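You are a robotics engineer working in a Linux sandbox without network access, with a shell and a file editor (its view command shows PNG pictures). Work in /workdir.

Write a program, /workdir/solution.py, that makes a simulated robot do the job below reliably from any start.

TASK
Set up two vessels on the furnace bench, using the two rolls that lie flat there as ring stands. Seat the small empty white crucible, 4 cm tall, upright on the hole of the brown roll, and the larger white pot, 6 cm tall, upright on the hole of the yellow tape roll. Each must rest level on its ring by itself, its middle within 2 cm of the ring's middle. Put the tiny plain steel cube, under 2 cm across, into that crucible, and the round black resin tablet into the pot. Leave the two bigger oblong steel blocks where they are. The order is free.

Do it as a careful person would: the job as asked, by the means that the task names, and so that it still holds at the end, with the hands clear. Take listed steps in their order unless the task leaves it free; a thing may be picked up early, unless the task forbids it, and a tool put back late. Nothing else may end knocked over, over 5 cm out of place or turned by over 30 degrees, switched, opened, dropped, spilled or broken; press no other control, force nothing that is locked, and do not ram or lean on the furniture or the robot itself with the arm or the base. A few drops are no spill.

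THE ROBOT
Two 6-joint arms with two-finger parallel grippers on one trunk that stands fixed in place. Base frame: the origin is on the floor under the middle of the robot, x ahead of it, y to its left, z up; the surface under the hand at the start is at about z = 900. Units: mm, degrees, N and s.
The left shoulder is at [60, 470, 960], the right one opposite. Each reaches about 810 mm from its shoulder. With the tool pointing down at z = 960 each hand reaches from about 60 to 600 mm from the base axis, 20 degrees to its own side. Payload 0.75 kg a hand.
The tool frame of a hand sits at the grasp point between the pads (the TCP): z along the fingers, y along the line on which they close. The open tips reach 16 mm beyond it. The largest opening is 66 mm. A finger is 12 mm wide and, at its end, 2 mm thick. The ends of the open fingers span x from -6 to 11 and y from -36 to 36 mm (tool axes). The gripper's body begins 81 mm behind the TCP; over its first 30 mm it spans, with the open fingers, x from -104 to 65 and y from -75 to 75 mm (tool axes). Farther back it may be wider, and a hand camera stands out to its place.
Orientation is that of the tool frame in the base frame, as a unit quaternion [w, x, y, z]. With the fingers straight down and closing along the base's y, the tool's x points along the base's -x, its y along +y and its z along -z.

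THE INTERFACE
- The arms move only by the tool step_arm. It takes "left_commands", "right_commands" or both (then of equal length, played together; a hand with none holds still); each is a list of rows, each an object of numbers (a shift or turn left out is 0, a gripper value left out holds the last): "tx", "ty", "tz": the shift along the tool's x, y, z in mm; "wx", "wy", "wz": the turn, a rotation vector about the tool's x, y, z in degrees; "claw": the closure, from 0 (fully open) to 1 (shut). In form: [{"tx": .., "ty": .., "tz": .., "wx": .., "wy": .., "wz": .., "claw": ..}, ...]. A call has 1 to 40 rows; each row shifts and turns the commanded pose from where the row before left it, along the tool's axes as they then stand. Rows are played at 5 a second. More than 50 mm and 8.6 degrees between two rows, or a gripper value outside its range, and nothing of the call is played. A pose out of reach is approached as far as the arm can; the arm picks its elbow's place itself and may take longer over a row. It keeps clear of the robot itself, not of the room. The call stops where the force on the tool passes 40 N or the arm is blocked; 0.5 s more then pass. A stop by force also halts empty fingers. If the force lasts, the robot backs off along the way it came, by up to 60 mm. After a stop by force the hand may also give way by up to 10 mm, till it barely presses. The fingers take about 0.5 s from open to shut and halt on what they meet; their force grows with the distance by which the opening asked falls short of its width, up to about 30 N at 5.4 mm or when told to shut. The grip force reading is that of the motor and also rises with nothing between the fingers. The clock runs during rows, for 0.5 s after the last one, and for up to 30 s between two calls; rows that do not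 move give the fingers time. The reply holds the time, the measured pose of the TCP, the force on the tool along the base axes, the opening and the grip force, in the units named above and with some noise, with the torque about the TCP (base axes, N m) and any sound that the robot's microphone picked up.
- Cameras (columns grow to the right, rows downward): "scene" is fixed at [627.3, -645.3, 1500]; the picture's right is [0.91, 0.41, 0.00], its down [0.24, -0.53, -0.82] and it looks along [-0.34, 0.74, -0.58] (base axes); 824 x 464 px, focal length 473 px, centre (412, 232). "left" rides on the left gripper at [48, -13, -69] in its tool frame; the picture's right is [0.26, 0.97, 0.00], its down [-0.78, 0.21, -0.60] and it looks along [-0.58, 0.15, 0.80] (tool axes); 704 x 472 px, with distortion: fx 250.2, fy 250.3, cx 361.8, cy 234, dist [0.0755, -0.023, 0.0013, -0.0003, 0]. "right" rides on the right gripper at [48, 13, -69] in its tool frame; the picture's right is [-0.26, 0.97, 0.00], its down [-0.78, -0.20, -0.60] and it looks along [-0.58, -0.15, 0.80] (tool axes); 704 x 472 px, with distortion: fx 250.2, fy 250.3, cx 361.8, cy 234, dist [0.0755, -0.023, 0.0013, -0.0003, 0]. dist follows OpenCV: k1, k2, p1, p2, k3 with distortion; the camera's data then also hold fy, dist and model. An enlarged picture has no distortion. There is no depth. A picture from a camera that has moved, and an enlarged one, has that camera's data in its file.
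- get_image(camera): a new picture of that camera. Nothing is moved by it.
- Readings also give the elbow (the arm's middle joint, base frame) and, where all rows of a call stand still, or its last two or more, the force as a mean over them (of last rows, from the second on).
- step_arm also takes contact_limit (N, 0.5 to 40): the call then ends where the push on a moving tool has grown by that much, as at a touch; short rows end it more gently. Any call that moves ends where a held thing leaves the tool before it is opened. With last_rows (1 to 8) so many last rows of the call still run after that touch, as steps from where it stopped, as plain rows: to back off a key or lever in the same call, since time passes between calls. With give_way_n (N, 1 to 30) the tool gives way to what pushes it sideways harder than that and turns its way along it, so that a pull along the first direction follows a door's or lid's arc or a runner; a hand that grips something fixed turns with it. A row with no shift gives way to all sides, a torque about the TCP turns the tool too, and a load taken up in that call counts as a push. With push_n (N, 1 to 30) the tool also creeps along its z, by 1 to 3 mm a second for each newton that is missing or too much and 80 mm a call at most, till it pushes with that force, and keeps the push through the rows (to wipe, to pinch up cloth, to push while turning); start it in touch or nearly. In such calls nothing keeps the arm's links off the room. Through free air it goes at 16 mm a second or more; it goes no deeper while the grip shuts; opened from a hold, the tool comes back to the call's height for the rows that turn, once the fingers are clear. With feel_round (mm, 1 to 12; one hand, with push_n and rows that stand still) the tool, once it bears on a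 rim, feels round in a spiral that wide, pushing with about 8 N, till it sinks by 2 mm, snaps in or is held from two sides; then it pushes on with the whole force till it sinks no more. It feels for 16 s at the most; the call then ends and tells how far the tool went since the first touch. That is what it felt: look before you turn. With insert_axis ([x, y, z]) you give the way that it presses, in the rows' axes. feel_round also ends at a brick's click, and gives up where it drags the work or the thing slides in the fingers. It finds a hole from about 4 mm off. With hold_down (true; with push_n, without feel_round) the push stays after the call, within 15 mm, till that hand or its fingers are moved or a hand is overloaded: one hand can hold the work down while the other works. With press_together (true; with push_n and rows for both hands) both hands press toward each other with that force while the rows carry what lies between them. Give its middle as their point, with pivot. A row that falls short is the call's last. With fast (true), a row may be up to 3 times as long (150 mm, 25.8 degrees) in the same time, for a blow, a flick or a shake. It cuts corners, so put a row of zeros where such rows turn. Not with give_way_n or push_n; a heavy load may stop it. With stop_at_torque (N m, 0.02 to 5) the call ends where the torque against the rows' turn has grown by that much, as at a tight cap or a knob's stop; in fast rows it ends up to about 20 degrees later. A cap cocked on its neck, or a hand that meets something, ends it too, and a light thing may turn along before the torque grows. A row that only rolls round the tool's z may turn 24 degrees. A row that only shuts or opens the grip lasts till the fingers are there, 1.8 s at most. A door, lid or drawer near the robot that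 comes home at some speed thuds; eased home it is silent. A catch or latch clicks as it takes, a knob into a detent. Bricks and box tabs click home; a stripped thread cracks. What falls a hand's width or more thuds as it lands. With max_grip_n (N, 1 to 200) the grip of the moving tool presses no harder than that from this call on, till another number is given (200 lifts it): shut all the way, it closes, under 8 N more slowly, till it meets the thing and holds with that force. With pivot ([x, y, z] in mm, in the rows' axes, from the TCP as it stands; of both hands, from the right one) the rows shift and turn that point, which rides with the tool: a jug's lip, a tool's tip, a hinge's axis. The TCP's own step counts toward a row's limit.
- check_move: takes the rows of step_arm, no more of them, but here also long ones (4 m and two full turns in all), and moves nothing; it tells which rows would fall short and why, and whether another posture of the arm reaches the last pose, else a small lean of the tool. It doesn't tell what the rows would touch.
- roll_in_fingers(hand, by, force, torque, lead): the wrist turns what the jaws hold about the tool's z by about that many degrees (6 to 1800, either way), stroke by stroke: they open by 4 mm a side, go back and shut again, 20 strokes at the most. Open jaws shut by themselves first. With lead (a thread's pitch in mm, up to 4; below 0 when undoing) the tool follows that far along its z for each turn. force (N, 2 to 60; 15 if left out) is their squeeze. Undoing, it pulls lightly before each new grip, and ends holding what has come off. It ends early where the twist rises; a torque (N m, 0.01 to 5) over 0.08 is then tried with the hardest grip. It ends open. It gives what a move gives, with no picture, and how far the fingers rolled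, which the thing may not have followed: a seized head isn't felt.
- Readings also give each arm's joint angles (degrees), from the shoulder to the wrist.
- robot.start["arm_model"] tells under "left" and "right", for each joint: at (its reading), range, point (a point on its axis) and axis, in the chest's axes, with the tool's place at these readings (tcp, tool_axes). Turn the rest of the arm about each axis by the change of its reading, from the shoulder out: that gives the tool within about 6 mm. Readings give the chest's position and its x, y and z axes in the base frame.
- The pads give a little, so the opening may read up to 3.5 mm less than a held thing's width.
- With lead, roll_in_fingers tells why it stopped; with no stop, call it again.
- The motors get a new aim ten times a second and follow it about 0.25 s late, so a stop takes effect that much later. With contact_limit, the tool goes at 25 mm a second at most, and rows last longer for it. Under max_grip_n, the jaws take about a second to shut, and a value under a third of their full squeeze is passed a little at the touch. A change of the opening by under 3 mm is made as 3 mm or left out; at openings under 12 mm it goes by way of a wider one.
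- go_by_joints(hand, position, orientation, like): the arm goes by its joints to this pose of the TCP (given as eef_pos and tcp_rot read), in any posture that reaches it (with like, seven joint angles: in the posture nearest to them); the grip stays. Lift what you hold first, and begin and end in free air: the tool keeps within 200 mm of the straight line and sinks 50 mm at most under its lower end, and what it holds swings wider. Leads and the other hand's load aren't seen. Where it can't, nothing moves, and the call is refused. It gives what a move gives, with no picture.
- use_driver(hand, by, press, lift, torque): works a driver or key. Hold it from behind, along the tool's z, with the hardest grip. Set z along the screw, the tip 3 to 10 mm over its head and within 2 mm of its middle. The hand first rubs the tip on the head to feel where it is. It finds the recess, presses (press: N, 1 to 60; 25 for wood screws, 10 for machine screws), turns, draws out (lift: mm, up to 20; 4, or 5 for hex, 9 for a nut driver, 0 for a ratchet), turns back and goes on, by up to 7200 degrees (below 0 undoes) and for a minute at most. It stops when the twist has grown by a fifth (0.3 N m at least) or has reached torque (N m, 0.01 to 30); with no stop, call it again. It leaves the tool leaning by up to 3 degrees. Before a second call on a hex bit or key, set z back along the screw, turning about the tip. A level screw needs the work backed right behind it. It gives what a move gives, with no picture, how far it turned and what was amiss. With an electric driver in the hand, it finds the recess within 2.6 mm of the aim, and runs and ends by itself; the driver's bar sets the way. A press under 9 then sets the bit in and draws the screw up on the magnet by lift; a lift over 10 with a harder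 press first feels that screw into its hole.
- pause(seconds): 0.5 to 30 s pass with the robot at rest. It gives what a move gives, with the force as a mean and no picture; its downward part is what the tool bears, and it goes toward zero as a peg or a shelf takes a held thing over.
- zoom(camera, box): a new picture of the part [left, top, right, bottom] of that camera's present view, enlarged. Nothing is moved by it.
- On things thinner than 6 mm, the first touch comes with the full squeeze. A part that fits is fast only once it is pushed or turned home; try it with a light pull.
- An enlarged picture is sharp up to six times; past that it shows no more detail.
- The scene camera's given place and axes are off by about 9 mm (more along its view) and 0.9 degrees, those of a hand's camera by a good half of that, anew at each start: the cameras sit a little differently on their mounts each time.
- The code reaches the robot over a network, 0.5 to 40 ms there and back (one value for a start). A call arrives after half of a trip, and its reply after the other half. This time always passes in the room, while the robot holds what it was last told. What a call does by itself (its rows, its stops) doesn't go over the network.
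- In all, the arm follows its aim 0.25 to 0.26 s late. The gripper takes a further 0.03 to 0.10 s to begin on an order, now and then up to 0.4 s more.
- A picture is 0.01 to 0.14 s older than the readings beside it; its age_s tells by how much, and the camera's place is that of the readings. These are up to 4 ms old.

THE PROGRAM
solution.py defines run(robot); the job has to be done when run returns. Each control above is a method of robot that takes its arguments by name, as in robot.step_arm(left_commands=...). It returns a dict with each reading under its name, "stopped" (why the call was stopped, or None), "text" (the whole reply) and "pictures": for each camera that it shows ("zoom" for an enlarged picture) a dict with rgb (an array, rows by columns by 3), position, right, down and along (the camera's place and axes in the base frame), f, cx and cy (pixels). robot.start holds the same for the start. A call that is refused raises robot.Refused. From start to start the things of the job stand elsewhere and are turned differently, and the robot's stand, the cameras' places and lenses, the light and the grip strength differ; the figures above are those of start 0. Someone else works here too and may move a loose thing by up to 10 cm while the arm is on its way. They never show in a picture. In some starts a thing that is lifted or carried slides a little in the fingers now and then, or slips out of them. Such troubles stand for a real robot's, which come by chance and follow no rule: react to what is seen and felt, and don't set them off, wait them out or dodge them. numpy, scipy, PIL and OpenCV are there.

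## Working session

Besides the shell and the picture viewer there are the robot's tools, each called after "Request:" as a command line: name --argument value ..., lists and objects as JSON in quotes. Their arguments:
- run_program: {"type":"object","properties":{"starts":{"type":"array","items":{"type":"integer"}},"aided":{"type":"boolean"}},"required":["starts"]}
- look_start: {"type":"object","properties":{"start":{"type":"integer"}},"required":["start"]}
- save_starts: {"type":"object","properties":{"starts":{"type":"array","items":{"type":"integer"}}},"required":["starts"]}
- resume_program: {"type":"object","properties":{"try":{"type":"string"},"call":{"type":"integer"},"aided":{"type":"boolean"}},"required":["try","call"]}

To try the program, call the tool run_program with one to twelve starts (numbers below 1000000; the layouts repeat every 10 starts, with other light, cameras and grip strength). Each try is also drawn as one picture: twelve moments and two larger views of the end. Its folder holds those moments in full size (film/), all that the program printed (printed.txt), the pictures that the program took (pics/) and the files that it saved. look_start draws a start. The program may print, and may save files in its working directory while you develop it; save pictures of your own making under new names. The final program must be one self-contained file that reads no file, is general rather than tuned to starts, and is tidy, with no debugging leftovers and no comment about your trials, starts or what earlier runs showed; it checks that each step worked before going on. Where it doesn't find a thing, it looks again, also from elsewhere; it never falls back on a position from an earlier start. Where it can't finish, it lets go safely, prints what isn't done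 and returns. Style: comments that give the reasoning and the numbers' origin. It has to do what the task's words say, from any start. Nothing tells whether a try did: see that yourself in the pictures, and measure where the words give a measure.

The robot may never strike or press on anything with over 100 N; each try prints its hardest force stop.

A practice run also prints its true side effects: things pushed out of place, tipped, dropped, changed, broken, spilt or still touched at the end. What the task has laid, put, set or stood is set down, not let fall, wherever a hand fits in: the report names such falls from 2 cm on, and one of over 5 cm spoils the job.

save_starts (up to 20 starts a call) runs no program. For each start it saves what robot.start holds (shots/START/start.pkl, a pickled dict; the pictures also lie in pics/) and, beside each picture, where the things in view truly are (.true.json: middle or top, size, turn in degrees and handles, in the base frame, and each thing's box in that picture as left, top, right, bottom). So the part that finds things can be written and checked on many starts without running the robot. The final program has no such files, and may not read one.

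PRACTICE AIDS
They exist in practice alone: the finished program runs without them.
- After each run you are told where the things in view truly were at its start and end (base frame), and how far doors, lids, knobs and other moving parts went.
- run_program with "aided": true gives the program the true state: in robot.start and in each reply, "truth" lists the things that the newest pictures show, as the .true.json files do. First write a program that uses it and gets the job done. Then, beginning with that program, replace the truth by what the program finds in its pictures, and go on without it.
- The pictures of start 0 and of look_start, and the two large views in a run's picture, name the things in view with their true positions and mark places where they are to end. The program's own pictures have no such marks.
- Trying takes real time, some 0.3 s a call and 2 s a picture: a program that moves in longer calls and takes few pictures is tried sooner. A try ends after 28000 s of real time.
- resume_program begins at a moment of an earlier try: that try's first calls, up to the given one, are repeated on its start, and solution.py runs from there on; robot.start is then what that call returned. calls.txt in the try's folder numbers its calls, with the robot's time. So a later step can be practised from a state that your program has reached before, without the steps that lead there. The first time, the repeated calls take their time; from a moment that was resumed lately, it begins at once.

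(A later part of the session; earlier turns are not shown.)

```bash
cd /workdir; cat src/3_sight.py
```

```text
# ---------------------------------------------------------------------------------------------
# Edges in a picture.
# ---------------------------------------------------------------------------------------------

class View:
    """One picture, ready for measuring. Points are given in the camera's frame."""

    def __init__(self, camera, picture):
        self.camera, self.given = camera, camera_pose(picture)
        self.focal = np.float32([picture["f"], picture.get("fy", picture["f"])])
        self.centre = np.float32([picture["cx"], picture["cy"]]) - 0.5
        self.distortion = np.float32(picture.get("dist", np.zeros(5)))
        self.size = np.array(picture["rgb"].shape[1::-1])
        # In the logarithm an edge is as strong in dim light as in bright; the offset keeps the
        # grain of black things small.
        self.image = cv2.GaussianBlur(np.log(picture["rgb"].astype(np.float32) + 25), (0, 0), 0.8)
        gx, gy = (cv2.Sobel(self.image, cv2.CV_32F, 1 - k, k) / 8 for k in (0, 1))
        xx, xy, yy = (cv2.GaussianBlur((a * b).mean(2), (0, 0), 1.0)
                      for a, b in ((gx, gx), (gx, gy), (gy, gy)))
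        self.strength = np.sqrt(xx + yy)
        self.faint = max(0.006, 2.5 * np.percentile(self.strength, 30))
        # Twice the angle of the edge at each pixel, as a vector that fades with faint edges.
        self.directions = np.dstack([xx - yy, 2 * xy]) / (xx + yy + self.faint ** 2)[..., None]
        self.mask = None

    def without(self, segments):
        """The same view, blind within three pixels of some line segments."""
        view = copy.copy(self)
        view.mask = np.ones(self.strength.shape, np.uint8)
        cv2.polylines(view.mask, np.int32(np.round(self.pixels(segments))), False, 0, 6)
        view.directions = self.directions * view.mask[..., None]
        return view

    def pixels(self, points):
        depth = np.maximum(points[..., 2], 1.0)
        x, y = (np.clip(points[..., k] / depth, -4, 4) for k in (0, 1))
        if self.distortion.any():
            k1, k2, p1, p2 = self.distortion[:4]
            r2 = np.minimum(x * x + y * y, 3.2)  # the polynomial only holds inside the picture
            gain = 1 + r2 * (k1 + k2 * r2) + 2 * (p1 * y + p2 * x)
            x, y = x * gain + p2 * r2, y * gain + p1 * r2
        return np.stack([x, y], -1) * self.focal + self.centre

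    def shows(self, points):
        pixels = self.pixels(points)
        shown = (points[..., 2] > 10) & ((pixels > 4) & (pixels < self.size - 5)).all(-1)
        if self.mask is not None:
            column, row = np.int32(np.round(pixels[shown])).T
            shown[shown] = self.mask[row, column]
        return shown

    def scale(self, points):
        """Pixels per mm."""
        return self.focal[0] / norm(points)

    @staticmethod
    def sample(image, pixels):
        flat = np.float32(pixels).reshape(-1, pixels.shape[-2], 2)
        return cv2.remap(image, flat, None, cv2.INTER_LINEAR).reshape(pixels.shape[:-1] + (-1,))

    def agreement(self, pixels, normals):
        """1 where a clear edge has the given normal, 0 on plain ground, -1 across an edge."""
        x, y = normals.T
        found = self.sample(self.directions, pixels)
        return found[..., 0] * (x * x - y * y) + found[..., 1] * (2 * x * y)

    def nearest_edges(self, pixels, normals, polarity, reach):
        """How far along each normal the best edge lies, and how strong it is."""
        k = np.arange(-reach, reach + 1)
        line = pixels[:, None] + np.arange(-reach - 2, reach + 3)[:, None] * normals[:, None]
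        along = (normals[:, ::-1] * [1, -1])[:, None]
        profile = sum(self.sample(self.image, line + j * along) for j in (-1, 0, 1)) / 3
        slope = (profile[:, 2:] - profile[:, :-2]) / 2
        strength = np.sqrt((slope ** 2).mean(2)) * (slope.mean(2) * polarity[:, None] >= 0)
        before, here, after = strength[:, :-2], strength[:, 1:-1], strength[:, 2:]
        peaks = here * ((here >= before) & (here > after))
        best = np.argmax(np.sqrt(peaks) * np.exp(-(k / (0.8 * reach)) ** 2), 1)
        a, b, c, peak = (v[np.arange(len(best)), best] for v in (before, here, after, peaks))
        return k[best] + np.clip((a - c) / np.minimum(2 * (a - 2 * b + c), -1e-9), -0.5, 0.5), peak


class Outline:
    """Samples, some pixels apart, of the edges that a body at `relative` shows to a view."""

    def __init__(self, view, body, relative, hidden=None, gap=3.0):
        self.body, self.support, self.least_support = body, 0.0, 0.0
        eye, parts = place(inv(relative)), []
        for solid in body.solids:
            index, polarity = solid.edges_from(eye)
            parts.append((solid.points[index], solid.steps[index], solid.outward[index], polarity))
        self.points, self.steps, outward, polarity = map(np.concatenate, zip(*parts))
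        seen = apply(relative, self.points)
        pixels, normals = self.project(view, relative)
        outside = view.pixels(apply(relative, self.points + 0.01 * outward)) - pixels
        polarity = polarity * np.sign((outside * normals).sum(1))
        length = norm(view.pixels(apply(relative, self.points + self.steps)) - pixels)
        spaced = np.diff(np.cumsum(np.minimum(length, 50)) // gap, prepend=0) > 0
        keep = spaced & view.shows(seen)
        if hidden and keep.any():
            keep[keep] = ~hidden(seen[keep], body)
        self.share = keep.sum() / max(spaced.sum(), 1)
        self.points, self.steps, self.polarity = self.points[keep], self.steps[keep], polarity[keep]
        self.scale = np.median(view.scale(seen[keep])) if keep.any() else 0.0

    def __len__(self):
        return len(self.points)

    def project(self, view, relative):
        pixels = view.pixels(apply(relative, self.points))
        along = view.pixels(apply(relative, self.points + 0.1 * self.steps)) - pixels
        return pixels, along[:, ::-1] * [1, -1] / (norm(along)[:, None] + 1e-9)

    def measure(self, view, relatives, reach):
        """Misfits, their change from the first pose to each of the others, and their weights.

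        Also notes the support: the share of the samples that lie on an edge of the picture, over
        all of them and in the direction where it is least.
        """
        pixels, normals = self.project(view, relatives[0])
        noise = np.hypot(0.4, self.body.tolerance * self.scale)
        reach = int(max(reach, 2.5 * noise))
        misfit, strength = view.nearest_edges(pixels, normals, self.polarity, reach)
        clear = view.agreement(pixels + misfit[:, None] * normals, normals) > 0.35
        clear &= strength > 0.7 * view.faint
        matched = clear & (np.abs(misfit) < 0.4 + 1.5 * noise)
        self.support = matched.mean()
        across = (normals @ circle(1, 0)[:16, :2].T) ** 4
        self.least_support = (matched @ across / (across.sum(0) + 1)).min()
        change = ((view.pixels(apply(relatives[1:], self.points)) - pixels) * normals).sum(-1)
        spread = max(noise, reach / 4)
        weight = clear * strength / (strength + view.faint) / (spread ** 2 + misfit ** 2)
        return misfit, change, weight * min(1, self.body.count / len(self))


# ---------------------------------------------------------------------------------------------
# What the robot believes, and how a picture changes that.
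# ---------------------------------------------------------------------------------------------

# Spreads of a pose: along x, y, z and about them.
ON_BENCH = np.array([5, 5, 0.3, 0.1, 0.1, 8])
PERCHED = np.array([5, 5, 3, 6, 6, 0])
IN_HAND = np.array([2, 1, 2, 2, 4, 4])
SCENE_CAMERA = np.array([10, 10, 10, 0.7, 0.7, 0.7])

# Every place on the bench before the furnace and the oven, in the furniture's frame.
GROUND = grid(2.5 * np.arange(180), 2.5 * np.arange(-180, 320), [0])

# About 0.8 of the outline of a thing in its place lies on edges, and 0.1 if it has gone. A chance
# fit has up to 0.3, and more if the outline has few samples or is the best of a whole search.
GONE = 0.25


def blurred(values, width):
    """Values for the places of GROUND, smoothed over some millimetres."""
    return cv2.GaussianBlur(np.float32(values).reshape(180, -1), (0, 0), width / 2.5).ravel()


def confirmed(outline):
    return outline.support > 0.3 + 1.2 / np.sqrt(max(len(outline), 50))


def recognised(outline):
    return (outline.share > 0.5 and outline.least_support > 0.3
            and outline.support > 0.36 + 1.6 / np.sqrt(len(outline)))


class World:
    """The filter: six numbers for the scene camera and for each body, and each arm's errors."""

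    def __init__(self, start):
        self.arms = {name: Arm(name, start) for name in ("left", "right")}
        self.things = make_things()
        self.furniture, self.fittings = make_furniture()
        spreads = list(SCENE_CAMERA)
        for owner in (*self.arms.values(), self.furniture, *self.things.values()):
            spread = ARM_SPREAD if isinstance(owner, Arm) else np.zeros(6)
            owner.slot = slice(len(spreads), len(spreads) + len(spread))
            spreads += list(spread)
        self.state = np.zeros(len(spreads))
        self.covariance = np.diag(np.square(spreads))

    # Poses; given a stack of states, these give a stack of poses.

    def tool(self, arm, state=None):
        state = self.state if state is None else state
        return arm.true_pose(arm.joints, state[..., arm.slot])

    def pose(self, body, state=None):
        state = self.state if state is None else state
        T = nudge(body.base, state[..., body.slot]) if body.slot else body.base
        return self.tool(body.holder, state) @ T if body.holder else T

    def camera(self, view, state=None):
        state = self.state if state is None else state
        if view.camera not in self.arms:
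            return nudge(view.given, state[..., :6])
        arm = self.arms[view.camera]
        return self.tool(arm, state) @ nudge(arm.mount, state[..., arm.slot][..., MOUNT])

    def placed(self):
        return [thing for thing in self.things.values() if thing.base is not None]

    # Changes that do not come from a picture.

    def put(self, body, T, spread, holder=None):
        """Start a body's estimate afresh, at T in the base frame or in its holder's tool frame."""
        body.base, body.holder, body.doubted, body.searched = T, holder, False, 0
        self.state[body.slot] = 0
        self.covariance[body.slot] = self.covariance[:, body.slot] = 0
        self.loosen(body.slot, spread)

    def loosen(self, slot, spread):
        self.covariance[slot, slot] += np.diag(np.square(spread))

    def arm_moved(self, arm, distance):
        """The play holds for some 150 mm, and what is in the fingers may have crept."""
        keep = np.exp(-distance / 150)
        play = slice(arm.slot.start + PLAY.start, arm.slot.start + PLAY.stop)
        self.state[play] *= keep
        self.covariance[play] *= keep
        self.covariance[:, play] *= keep
        self.loosen(play, ARM_SPREAD[PLAY] * np.sqrt(1.02 - keep ** 2))
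        if arm.load:
            self.loosen(arm.load.slot, IN_HAND / 4)

    # Occlusion.

    def arm_solids(self, arm):
        """(solid, pose) for the fingers, and for the rest of the arm."""
        T = self.tool(arm)
        fingers = [(part, T @ frame) for frame in finger_frames(arm.opening)
                   for part in (FINGER_TIP, FINGER_ROOT)]
        rest = [(part, T) for part in (HAND_CAMERA, *HAND_PARTS)]
        return fingers, rest + [(LINK, link) for link in arm.links(arm.joints)[:2]]

    def screen(self, view):
        """A test for points in the camera's frame: are they hidden, other than by a given body?"""
        blockers = [(thing.shape, self.pose(thing), thing, 1.0) for thing in self.placed()]
        if self.furniture.base is not None:
            T = self.pose(self.furniture)
            # Shrunk a little, the boxes hide neither their own edges nor what stands on them.
            blockers += [(box, T, None, -2.0) for box in self.furniture.solids + self.fittings]
        for arm in self.arms.values():
            fingers, rest = self.arm_solids(arm)
            if arm.name == view.camera:
                blockers += [(solid, T, FINGER_TIP, 1.0) for solid, T in fingers]
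            else:
                blockers += [(*part, None, 4.0) for part in fingers + rest]
        camera = self.camera(view)
        blockers = [(solid, inv(T) @ camera, owner, grow) for solid, T, owner, grow in blockers]

        def hidden(points, body):
            result = np.zeros(len(points), bool)
            rays = points / norm(points)[:, None]
            for solid, T, owner, grow in blockers:
                if owner and body and owner in (body, body.solids[0]):
                    continue
                middle = (solid.middle - place(T)) @ T[:3, :3]
                near = middle @ middle - (rays @ middle) ** 2 < (solid.radius + 5) ** 2
                if near.any():
                    result[near] |= solid.hides(place(T), apply(T, points[near]), grow)
            return result
        return hidden

    # Fitting.

    def outlines(self, view, bodies, state):
        hidden, camera = self.screen(view), inv(self.camera(view, state))
        found = [Outline(view, body, camera @ self.pose(body, state), hidden) for body in bodies]
        return [outline for outline in found if len(outline) >= 8]

    def relatives(self, view, outlines, states):
        cameras = inv(self.camera(view, states))
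        return [cameras @ self.pose(outline.body, states) for outline in outlines]

    def fit(self, view, outlines, state, covariance, reaches=(6, 4, 3, 2, 2)):
        """Iterated Kalman update from `state` on; edges are sought ever nearer to the outlines."""
        free = np.flatnonzero(np.diag(covariance) > 0)
        prior, step = covariance[np.ix_(free, free)], 0.01
        probes = np.vstack([np.zeros(len(state)), step * np.eye(len(state))[free]])
        state, covariance = state.copy(), covariance.copy()
        for reach in reaches:
            information, pull = np.zeros_like(prior), np.zeros(len(free))
            for outline, T in zip(outlines, self.relatives(view, outlines, state + probes)):
                used = np.flatnonzero(np.abs(T[1:] - T[0]).max((1, 2)) > 1e-7)
                misfit, change, weight = outline.measure(view, T[np.r_[0, used + 1]], reach)
                information[np.ix_(used, used)] += (change * weight) @ change.T / step ** 2
                pull[used] += change @ (weight * misfit) / step
            posterior = np.linalg.solve(np.eye(len(free)) + prior @ information, prior)
            pull += information @ (state - self.state)[free]
            state[free] = self.state[free] + posterior @ pull
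        covariance[np.ix_(free, free)] = (posterior + posterior.T) / 2
        return state, covariance

    def align(self, view, outlines):
        """A start for the fit: try a grid along the three ways the outlines are least sure in."""
        values, vectors = np.linalg.eigh(self.covariance)
        ways = (vectors * np.sqrt(np.maximum(values, 0))).T
        outlines = [copy.copy(outline) for outline in outlines]
        for outline in outlines:
            every = 1 + len(outline) * len(outlines) // 300
            outline.points, outline.steps = outline.points[::every], outline.steps[::every]

        def pixels(states):
            return np.concatenate([view.pixels(apply(T, outline.points)) for outline, T in
                                   zip(outlines, self.relatives(view, outlines, states))], -2)

        normals = np.concatenate([outline.project(view, T)[1] for outline, T in
                                  zip(outlines, self.relatives(view, outlines, self.state))])
        flow = ((pixels(self.state + ways / 100) - pixels(self.state)) * normals).sum(-1) * 100
        mix, spreads = np.linalg.svd(flow / np.sqrt(len(normals)), full_matrices=False)[:2]
        # Out to three standard deviations, in steps of about one and a half pixels.
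        counts = np.minimum(np.round(2 * spreads[:3]), [16, 14, 7]).astype(int)
        trials = grid(*(np.arange(-n, n + 1) * 3 / max(n, 1) for n in counts))
        states = self.state + trials @ mix[:, :3].T @ ways
        scores = view.agreement(pixels(states), normals).mean(-1) - 0.004 * norm(trials) ** 2
        return states[scores.argmax()], spreads[0]

    def update(self, view, bodies):
        """Fit the bodies together and keep the result; those that the picture denies are left out.

        Returns the outlines of the bodies that are in view.
        """
        outlines = self.outlines(view, bodies, self.state)
        trusted = outlines
        while trusted:
            state, spread = self.align(view, trusted)
            if spread > 3:
                state = self.fit(view, trusted, state, self.covariance, (10, 8, 6))[0]
                bodies = [outline.body for outline in trusted] if trusted is not outlines else bodies
                fresh = self.outlines(view, bodies, state) or trusted
                outlines = [outline for outline in outlines if outline not in trusted] + fresh
                trusted = fresh
            state, covariance = self.fit(view, trusted, state, self.covariance)
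            denied = [outline.support for outline in trusted if not confirmed(outline)]
            if not denied:
                self.state, self.covariance = state, covariance
                break
            trusted = [outline for outline in trusted
                       if confirmed(outline) or outline.support > min(denied) + 0.1]
        return outlines

    def fingers(self, view):
        arm = self.arms.get(view.camera)
        return [Body("finger", [FINGER_TIP], base=frame, holder=arm)
                for frame in finger_frames(arm.opening)] if arm else []

    def absorb(self, view):
        """Learn from a picture. Returns the things that it shows where they were believed to be."""
        self.update(view, self.fingers(view))
        bodies = [body for body in (self.furniture, *self.things.values()) if body.base is not None]
        shown = []
        for outline in self.update(view, bodies):
            thing, gone = outline.body, outline.support < GONE
            size = outline.scale * thing.shape.radius  # in pixels; small outlines are less telling
            if confirmed(outline):
                shown.append(thing)
                thing.doubted = False
            elif thing is not self.furniture and outline.share > 0.4 and size > (12 if gone else 22):
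                thing.doubted, thing.last_seen = True, place(self.pose(thing))
                if gone and size > 22 and not thing.holder:
                    thing.base = None
        return shown

    # Searching.

    def ground(self, thing, clearance, perches=False):
        """The places on the bench, and which of them are so far from all else that stands there.

        With `perches`, places on a flat top that a thing could fall onto count as well.
        """
        room = self.pose(self.furniture)
        spots = apply(room, GROUND) * [1, 1, 0] + BENCH_Z * UP
        plate, *tall = self.furniture.solids[1:] + self.fittings
        others = [(other.shape, self.pose(other), other.name) for other in self.placed()
                  if other is not thing and not other.holder and not other.doubted]
        others = [(plate, room, "plate"), *others] + [(box, room, "") for box in tall]
        free, probes = np.ones(len(spots), bool), spots + 10 * UP
        for solid, T, name in others:
            near = np.flatnonzero(norm(spots - apply(T, solid.middle[None])) < solid.radius + 100)
            gap = solid.distance(apply(inv(T), probes[near]))
            on_top = (gap < -1) & (perches and name.endswith(("plate", "roll", "block")))
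            free[near] &= on_top | (gap > clearance)
            sunk = SINKS.get((thing.name, name), 0) * (norm((spots[near] - place(T))[:, :2]) < 10)
            spots[near, 2] += on_top * (solid.heights[-1] - sunk)
        return spots, free

    def likeliest(self, thing):
        """The best place to search next, and its odds: 1 where it was never searched.

        A thing is likely to be near where it was last seen, or else among the other things.
        """
        spots, free = self.ground(thing, 0.5 * thing.shape.radius, thing.handled)
        hints = [place(self.pose(other)) for other in self.placed() if not other.holder]
        hints = [thing.last_seen] if thing.last_seen is not None else hints or [spots.mean(0)]
        distance = np.min([norm((spots - hint)[:, :2]) for hint in hints], 0)
        odds = free * 0.4 ** thing.searched / (1 + (distance / 100) ** 4)
        k = np.argmax(odds * blurred(odds, 25))
        thing.searched = thing.searched + (norm(spots - spots[k]) < 30)  # even if it stays hidden
        return spots[k], odds[k]

    def candidates(self, view, body, spots, hidden=None):
        """The poses on the given spots at which the body's edges agree best with the picture."""
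        camera = inv(self.camera(view))
        scores = np.zeros((len(spots), len(body.rests)))
        # Within 80 mm the same edges face the camera.
        cells = (spots[:, :2] // 80) @ [1000, 1]
        for cell in np.unique(cells):
            chosen = cells == cell
            middle = spots[chosen].mean(0)
            offsets = np.float32((spots[chosen] - middle) @ camera[:3, :3].T)[:, None]
            for k, rest in enumerate(body.rests):
                T = camera @ shift(middle) @ rest
                gap = max(3, body.shape.radius * view.scale(place(T)) / (25 if hidden else 4))
                outline = Outline(view, body, T, hidden, gap)
                if len(outline):
                    pixels = view.pixels(np.float32(apply(T, outline.points)) + offsets)
                    scores[chosen, k] = view.agreement(pixels, outline.project(view, T)[1]).mean(1)
        best, poses = scores.max(1), []
        while len(poses) < 5 and best.max(initial=0) > 0.15:
            k = best.argmax()
            poses.append(shift(spots[k]) @ body.rests[scores[k].argmax()])
            best[norm(spots - spots[k]) < 12] = 0
        return poses

    def try_pose(self, view, body, solids, T, spread):
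        """Fit a body alone, starting at T, without keeping anything: its outline and its pose."""
        trial = copy.copy(self)
        trial.state, trial.covariance = self.state.copy(), np.zeros_like(self.covariance)
        before = vars(body).copy()
        body.solids = solids
        trial.put(body, T, spread)
        outlines = trial.outlines(view, [body], trial.state)
        if outlines:
            state = trial.fit(view, outlines, trial.state, trial.covariance, (4, 3, 2, 2))[0]
            T = trial.pose(body, state)
        vars(body).update(before)
        return (outlines[0] if outlines else None), T

    def shade(self, view, points, body):
        """The median colour, as a logarithm, at those of some points that are in sight."""
        points = apply(inv(self.camera(view)), points)
        points = points[view.shows(points) & ~self.screen(view)(points, body)]
        if not len(points):
            return np.full(3, np.nan)
        return np.median(view.sample(view.image, view.pixels(points)), 0)

    def colour(self, view, thing, T):
        """The colour of a thing's top, or of its rim, against the bench around it."""
        inset = 0.95 if thing.shape.wall else 0.8
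        top = apply(T, thing.shape.rings[-1] * [inset, inset, 1])
        bench = circle(thing.shape.radius + 20, BENCH_Z) + place(T) * [1, 1, 0]
        return self.shade(view, top, thing) - self.shade(view, bench, None)

    def unexplained(self, view, thing):
        """The view without the edges of all else that is known: chance fits are made of those."""
        bodies = [self.furniture, *self.fingers(view), *self.placed()]
        bodies = [body for body in bodies if body is not thing and not body.doubted]
        outlines = self.outlines(view, bodies, self.state)
        segments = [apply(T, outline.points[:, None] + [[-0.5], [0.5]] * outline.steps[:, None])
                    for outline, T in zip(outlines, self.relatives(view, outlines, self.state))]
        return view.without(np.concatenate(segments)) if segments else view

    def find(self, view, thing, near=None, within=130):
        """Search the bench, or a part of it, for a thing. True if it was found."""
        spots, free = self.ground(thing, 0.5 * thing.shape.radius, thing.handled)
        if near is not None:
            free &= norm((spots - near)[:, :2]) < within
        middles = apply(inv(self.camera(view)), spots + 0.6 * thing.height * UP)
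        # Under 8 pixels in radius, any speck would fit.
        size = view.scale(middles) * thing.shape.radius
        seen = free & view.shows(middles) & (size > 8)
        seen[seen] = ~self.screen(view)(middles[seen], thing)
        if not seen.any():
            return False
        thing.searched = thing.searched + seen * np.minimum(size / 20, 1)
        # Places just out of sight compete too, or half of a thing's edges would be fitted beside it.
        usable = free & (blurred(seen, 8) > 0.02)
        rest, fits = self.unexplained(view, thing), []
        for start, solids in itertools.product(self.candidates(rest, thing, spots[usable]),
                                               thing.variants):
            spread = ON_BENCH * [1, 1, 1, 1, 1, isinstance(thing.shape, Box) or lean(start) > 45]
            if apply(start, thing.shape.rings)[..., 2].min() > BENCH_Z + 5:
                spread = np.maximum(spread, PERCHED)
            outline, T = self.try_pose(rest, thing, solids, start, spread)
            if outline and recognised(outline) and thing.colour(self.colour(view, thing, T)):
                # It takes a clearly better fit to change one's mind about which side is up.
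                fits.append((outline.support + 0.04 * (solids is thing.solids), solids, T, spread))
        if fits:
            _, thing.solids, T, spread = max(fits, key=lambda fit: fit[0])
            # The wide spread ties the new place to the errors of the camera that saw it.
            self.put(thing, T, spread * [6, 6, 1, 1, 1, 1])
            self.state, self.covariance = self.fit(
                view, self.outlines(view, [thing], self.state), self.state, self.covariance, (3, 2))
        return bool(fits)

    def look_inside(self, view, thing):
        """1 if a view shows a thing in its vessel, -1 if that looks empty, 0 if it cannot tell."""
        vessel = thing.vessel
        T = inv(self.camera(view)) @ self.pose(vessel)
        eye, mouth = place(inv(T)), vessel.shape.radii[-1] - vessel.shape.wall
        if eye[2] < vessel.height or view.scale(place(T)) * mouth < 22:
            return 0
        # The middle of the vessel at the height of a content's top, where it is seen past the rim.
        points = grid(*2 * [np.arange(-13, 13, 0.5)], [22])
        points = points[norm(points[:, :2]) < 13]
        crossing = points + (eye - points) * (vessel.height - 22) / (eye[2] - 22)
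        seen = apply(T, points)
        keep = (norm(crossing[:, :2]) < mouth - 3) & view.shows(seen)
        keep &= ~self.screen(view)(seen, vessel)
        if keep.mean() < 0.5:
            return 0
        pixels = view.pixels(seen[keep])
        if thing.colour is is_black:
            # Against the rim, an empty floor has a log brightness of -0.4 to -0.7, the tablet -1.1.
            rim = apply(self.pose(vessel), vessel.shape.rings[-1] * [0.95, 0.95, 1])
            shade = np.median(view.sample(view.image, pixels), 0) - self.shade(view, rim, vessel)
            return 1 if shade.mean() < -0.92 else -1
        # An empty vessel is softly shaded, by under 0.1 a pixel; the cube's edges have 0.14 or more.
        return 1 if np.percentile(view.sample(view.strength, pixels), 97) > 0.115 else -1

    def find_furniture(self, view):
        """The robot stands somewhere in front of the bench, about square to it."""
        furniture, spots = self.furniture, grid(np.arange(150, 480, 5), np.arange(-520, 200, 5),
                                                [BENCH_Z])
        # A fit is easily caught by neighbouring edges. So it is begun again from around the best
        # so far, with another height of the camera and another x, y and yaw of the furniture.
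        varied = np.eye(len(self.state))[[2, *furniture.slot.start + np.array([0, 1, 5])]]
        kicks = grid([0, -8, 8], [0, -12, 12], [0, -12, 12], [0, -1.2, 1.2]) @ varied
        for T in self.candidates(view, furniture, spots, self.screen(view)):
            self.put(furniture, T, [30, 30, 0.3, 0.05, 0.05, 2])
            outlines, support, best = self.outlines(view, [furniture], self.state), 0, self.state
            for kick in np.tile(kicks, (2, 1)) if outlines else ():
                state, covariance = self.fit(view, outlines, best + kick, self.covariance,
                                             (9, 6, 4, 3, 2, 2))
                if outlines[0].support > support:
                    support, best = outlines[0].support, state
            if support > 0.55:
                self.state, self.covariance = best, covariance
                # From now on the things tell more: its corners are round and its seams many.
                furniture.count = 1
                return True
            furniture.base = None
        return False
```

```bash
cd /workdir; cat src/4_motion.py
```

```text
# ---------------------------------------------------------------------------------------------
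# Choosing poses and ways.
# ---------------------------------------------------------------------------------------------

# The joints' ranges, less a reserve. With a straighter elbow, friction alone reads as the 40 N
# that stop a move; with a straighter wrist, its two rolls swing about.
LOWEST = np.array([-170, -95, 30, -110, 15, -165])
HIGHEST = np.array([170, 65, 165, 110, 122, 165])

# Surface points of the arm, each part with the margin that it keeps beyond an obstacle's own.
TIP_SKIN, ROOT_SKIN, LINK_SKIN = FINGER_TIP.skin(2.5), FINGER_ROOT.skin(10), LINK.skin(30)
HAND_SKINS = [part.skin(14) for part in (HAND_CAMERA, *HAND_PARTS)]
AMPLE = 20.0  # more room than this is worth nothing
TRAVEL_ROOM = 10.0  # a moving tool strays from its line by up to this much


class Planner:
    """What an arm would meet with a given opening, and with a thing `held` at a pose in the tool.

    The `partner` is the thing that the fingers are meant to come close to. The other arm only
    counts if it is among the `bystanders`: it is moved away before the work begins.
    """

    def __init__(self, world, arm, opening, busy=None, held=None, partner=None, bystanders=()):
        self.arm, self.errors, self.start = arm, world.state[arm.slot], world.tool(arm)
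        self.loaded = held is not None
        # A thing never sits in the hand quite as planned, so the reserves may then be drawn on.
        self.slack = 1.0 if arm.load else 0.0
        self.parts = [(0, LINK_SKIN, 10), (1, LINK_SKIN, 10)]
        self.parts += [(2, skin, 5) for skin in HAND_SKINS]
        for frame in finger_frames(opening):
            self.parts += [(2, apply(frame, TIP_SKIN), 0), (2, apply(frame, ROOT_SKIN), 2)]
        if self.loaded:
            self.parts.append((2, apply(held, busy.shape.skin(6)), 0))
        room = inv(world.pose(world.furniture))
        bench, plate, *tall = world.furniture.solids + world.fittings
        self.obstacles = [(bench, room, 2), (plate, room, 1.5)] + [(box, room, 3.5) for box in tall]
        self.obstacles += [(thing.shape, inv(world.pose(thing)), 1 if thing is partner else 2.5)
                           for thing in world.placed() if thing is partner or thing is not busy]
        for other in bystanders:
            self.obstacles += [(box, inv(T), 30) for box, T in world.arm_solids(other)[1]]

    def joints(self, poses):
        return self.arm.joints_for(poses, self.errors)

    def strain(self, poses):
        """The cost of the postures; infinite beyond the joints' ranges."""
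        q = self.joints(poses)
        _, _, elbow, roll, wrist, spin = q.T
        cost = (0.002 * np.maximum(65 - elbow, 0) ** 3 + 5 * (roll / 60) ** 2 + 6 * (spin / 90) ** 2
                + 0.8 * np.maximum(np.abs(wrist - 72) - 38, 0))
        excess = np.maximum(LOWEST - q, q - HIGHEST).max(-1)
        return np.where(excess < 3 * self.slack, cost + 30 * np.maximum(excess, 0), np.inf)

    def gaps(self, poses):
        """For each obstacle and each pose, the gap beyond the margins."""
        gaps = np.full((len(self.obstacles), len(poses)), AMPLE)
        frames = (*self.arm.links(self.arm.inverse(poses))[:2], poses)
        for gap, (solid, T, margin) in zip(gaps, self.obstacles):
            local = [T @ frame for frame in frames]
            for link, cloud, own in self.parts:
                middle = cloud.mean(0, keepdims=True)
                rough = solid.distance(apply(local[link], middle))[:, 0] - norm(cloud - middle).max()
                near = rough - margin - own < gap
                if near.any():
                    exact = solid.distance(apply(local[link][near], cloud)).min(1)
                    gap[near] = np.minimum(gap[near], exact - margin - own)
        return gaps

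    def in_between(self, point, eyes):
        """How many obstacles are at the sight lines from some eyes to a point."""
        return sum(solid.hides(apply(T, point[None])[0], apply(T, eyes), grow)
                   for solid, T, _ in self.obstacles for grow in (0, 8))

    def room(self, poses):
        return self.gaps(poses).min(0)

    def cost(self, *stages):
        """The cost of passing through several stacks of poses: strain and lack of room."""
        cost = np.max([self.strain(poses) for poses in stages], 0)
        gaps = np.full((len(self.obstacles), len(cost)), AMPLE)
        for poses in stages:
            alive = np.isfinite(cost) & (gaps >= -self.slack).all(0)
            if alive.any():
                gaps[:, alive] = np.minimum(gaps[:, alive], self.gaps(poses[alive]))
        tightness = 100 / (1.5 + np.maximum(gaps, -1)) - 100 / (1.5 + AMPLE)
        return np.where((gaps >= -self.slack).all(0), cost + tightness.sum(0), np.inf)

    def waypoints(self, goal):
        """The start and the goal, and poses above and behind them and their midpoint."""
        middle = nudge(self.start, difference(goal, self.start) / 2)
        offsets = shift(grid([0, -70, -150], [0], [0, 30, 70, 130]))
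        poses = []
        for T in (self.start, goal, middle):
            outward = place(T) - self.arm.shoulder
            neutral = np.degrees(np.arctan2(outward[1], outward[0])) - azimuth_of(T)
            poses += [offsets[1:] @ T, offsets[::3] @ nudge(T, [0, 0, 0, 0, 0, neutral])]
        poses = np.concatenate(poses)
        poses = poses[np.isfinite(self.strain(poses))]
        return np.concatenate([[self.start, goal], poses[self.room(poses) > TRAVEL_ROOM]])

    def passable(self, A, B):
        poses = np.concatenate([[A], line(A, B, 12)])
        q = self.joints(poses)
        ends = q[[0, -1]]
        if ((q < np.minimum(LOWEST, ends.min(0) - 1))
                | (q > np.maximum(HIGHEST, ends.max(0) + 1))).any():
            return False
        if np.abs(np.diff(q, axis=0)).max() > 25:
            return False
        # Near an end that has little room itself, the way need only open up gradually.
        room = self.room(poses)
        needed = [room[end] - 0.5 + norm(place(poses) - place(poses[end])) / 10 for end in (0, -1)]
        return (room >= np.minimum(np.min(needed, 0), TRAVEL_ROOM)).all()

    def route(self, goal):
        """The corners of the shortest clear way. Only the legs of the best way so far are tested."""
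        nodes = self.waypoints(goal)
        steps = difference(nodes[:, None], nodes[None])
        lengths = norm(steps[..., :3]) + norm(steps[..., 3:]) + 40
        if self.loaded:  # a load is carried low, in case it slips
            heights = place(nodes)[:, 2] - BENCH_Z
            lengths *= 1 + (heights[:, None] + heights) / 200
        np.fill_diagonal(lengths, 0)
        clear = set()
        while True:
            distances, before = dijkstra(lengths, indices=0, return_predecessors=True)
            if not np.isfinite(distances[1]):
                raise Mishap(f"there is no clear way for the {self.arm.name} hand")
            way = [1]
            while way[0] != 0:
                way.insert(0, before[way[0]])
            for a, b in zip(way, way[1:]):
                if (a, b) not in clear and not self.passable(nodes[a], nodes[b]):
                    lengths[a, b] = 0
                    break
                clear.add((a, b))
            else:
                return nodes[way[1:]]


# ---------------------------------------------------------------------------------------------
# Moving and looking.
# ---------------------------------------------------------------------------------------------

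BRISK, CAREFUL, GENTLE = 30, 18, 5  # mm in a row, at five rows a second


class Driver:
    """The robot's calls; each reply goes into the world."""

    def __init__(self, robot):
        self.robot, self.world = robot, World(robot.start)
        self.arms, self.things = self.world.arms, self.world.things

    def play(self, arm, rows, **options):
        try:
            reply = self.robot.step_arm(**{arm.name + "_commands": rows}, **options)
        except self.robot.Refused as refusal:
            raise Mishap(f"a move was refused: {refusal}")
        before = arm.forward(arm.joints)
        for each in self.arms.values():
            each.read(reply)
        step = difference(arm.forward(arm.joints), before)
        self.world.arm_moved(arm, norm(step[:3]) + 3 * norm(step[3:]))
        if reply["stopped"]:
            arm.command = arm.joints + arm.droop
            raise Mishap(f"the {arm.name} arm stopped: {reply['stopped']}")

    def send(self, arm, commands):
        """Play joint commands. A last row stands still, so that the next picture is taken at rest."""
        commands = np.array([arm.command, *commands, commands[-1]])
        T = arm.forward(commands)
        steps = difference(inv(T[:-1]) @ T[1:], np.eye(4))
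        rows = [dict(zip(("tx", "ty", "tz", "wx", "wy", "wz"), step)) for step in steps.tolist()]
        for first in range(0, len(rows), 40):
            self.play(arm, rows[first:first + 40])
            arm.command = commands[min(first + 40, len(rows))]

    def relax(self, arm):
        """Stop pressing: friction alone keeps the joints where they are."""
        self.send(arm, np.linspace(arm.command, arm.joints + arm.droop, 3)[1:])

    def follow(self, arm, poses, touching=False):
        """Move the tool through true poses, leading each joint by its friction."""
        path = arm.joints_for(poses, self.world.state[arm.slot])
        side = np.clip((arm.command - arm.joints - arm.droop) / arm.friction, -1, 1)
        commands = [arm.command]
        for before, q in zip([arm.joints, *path], path):
            # A wish to turn by 0.06 degrees takes the lead right across to that side.
            side = np.clip(side + (q - before) / 0.03, -1, 1)
            aim = q + arm.droop + side * arm.friction
            step = difference(arm.forward(aim), arm.forward(commands[-1]))
            count = int(max(norm(step[:3]) / 45, norm(step[3:]) / 8)) + 1  # the rows' limits
            commands += list(np.linspace(commands[-1], aim, count + 1)[1:])
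        self.send(arm, commands[1:])
        if not touching:
            # After a long move the miss is mostly a new droop; after a short one, half is chance.
            missed = np.clip(path[-1] - arm.joints, -1.5, 1.5) * (np.abs(side) == 1)
            far = min(norm(place(arm.forward(commands[-1]) - arm.forward(commands[0]))) / 100, 1)
            arm.droop += (0.45 + 0.35 * far) * missed
            arm.friction = np.clip(arm.friction + 0.15 * (1 - far) * side * missed,
                                   0.5 * FRICTION, 1.6 * FRICTION)

    def miss(self, arm, T):
        """How far the tool is from a pose, counting a degree as half a millimetre."""
        step = difference(T, self.world.tool(arm))
        return max(norm(step[:3]), norm(step[3:]) / 2)

    def go(self, arm, T, pace, within=np.inf, touching=False):
        """Go straight to a pose, and correct what the readings then show beyond `within`."""
        for _ in range(4):
            self.follow(arm, line(self.world.tool(arm), T, pace), touching)
            if self.miss(arm, T) < within:
                break

    def held(self, arm):
        """The pose of an arm's load in its tool frame."""
        return inv(self.world.tool(arm)) @ self.world.pose(arm.load) if arm.load else None

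    def planner(self, arm, partner=None):
        others = [other for other in self.arms.values() if other is not arm]
        return Planner(self.world, arm, arm.opening, arm.load, self.held(arm), partner, others)

    def travel(self, arm, goal):
        corners = [self.world.tool(arm), *self.planner(arm).route(goal)]
        pace = CAREFUL if arm.load else BRISK
        self.follow(arm, np.concatenate([line(A, B, pace) for A, B in zip(corners, corners[1:])]))

    def open_to(self, arm, opening, **options):
        self.play(arm, [{"claw": float(np.clip(1 - opening / MAX_OPENING, 0, 1))}, {}], **options)

    def picture(self, camera, around=None, span=None):
        """A new view, enlarged to `span` mm around a point if given; None if that is out of sight."""
        if around is None:
            view = View(camera, self.robot.get_image(camera=camera)["pictures"][camera])
        else:
            whole = View(camera, self.robot.start["pictures"][camera])
            point = apply(inv(self.world.camera(whole)), around[None])
            if not whole.shows(point)[0]:
                return None
            half = whole.size * np.clip(span * whole.scale(point) / whole.size[1], 1 / 12, 1 / 2)
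            middle = np.clip(whole.pixels(point)[0], half, whole.size - half)
            box = [int(edge) for edge in (*(middle - half), *(middle + half))]
            view = View(camera, self.robot.zoom(camera=camera, box=box)["pictures"]["zoom"])
        if camera in self.arms:  # the joints creep a little even at rest
            arm = self.arms[camera]
            arm.joints = arm.inverse(view.given @ inv(arm.mount))
        return view

    def study(self, view, near=None):
        """Take in a view and search it for what is missing. Returns the things that it shows."""
        if view is None:
            return []
        shown = self.world.absorb(view)
        for thing in self.things.values():
            if thing.missing and self.world.find(view, thing, near):
                shown.append(thing)
            elif thing.base is None and thing.vessel in shown:
                thing.votes += self.world.look_inside(view, thing)
        return shown
```

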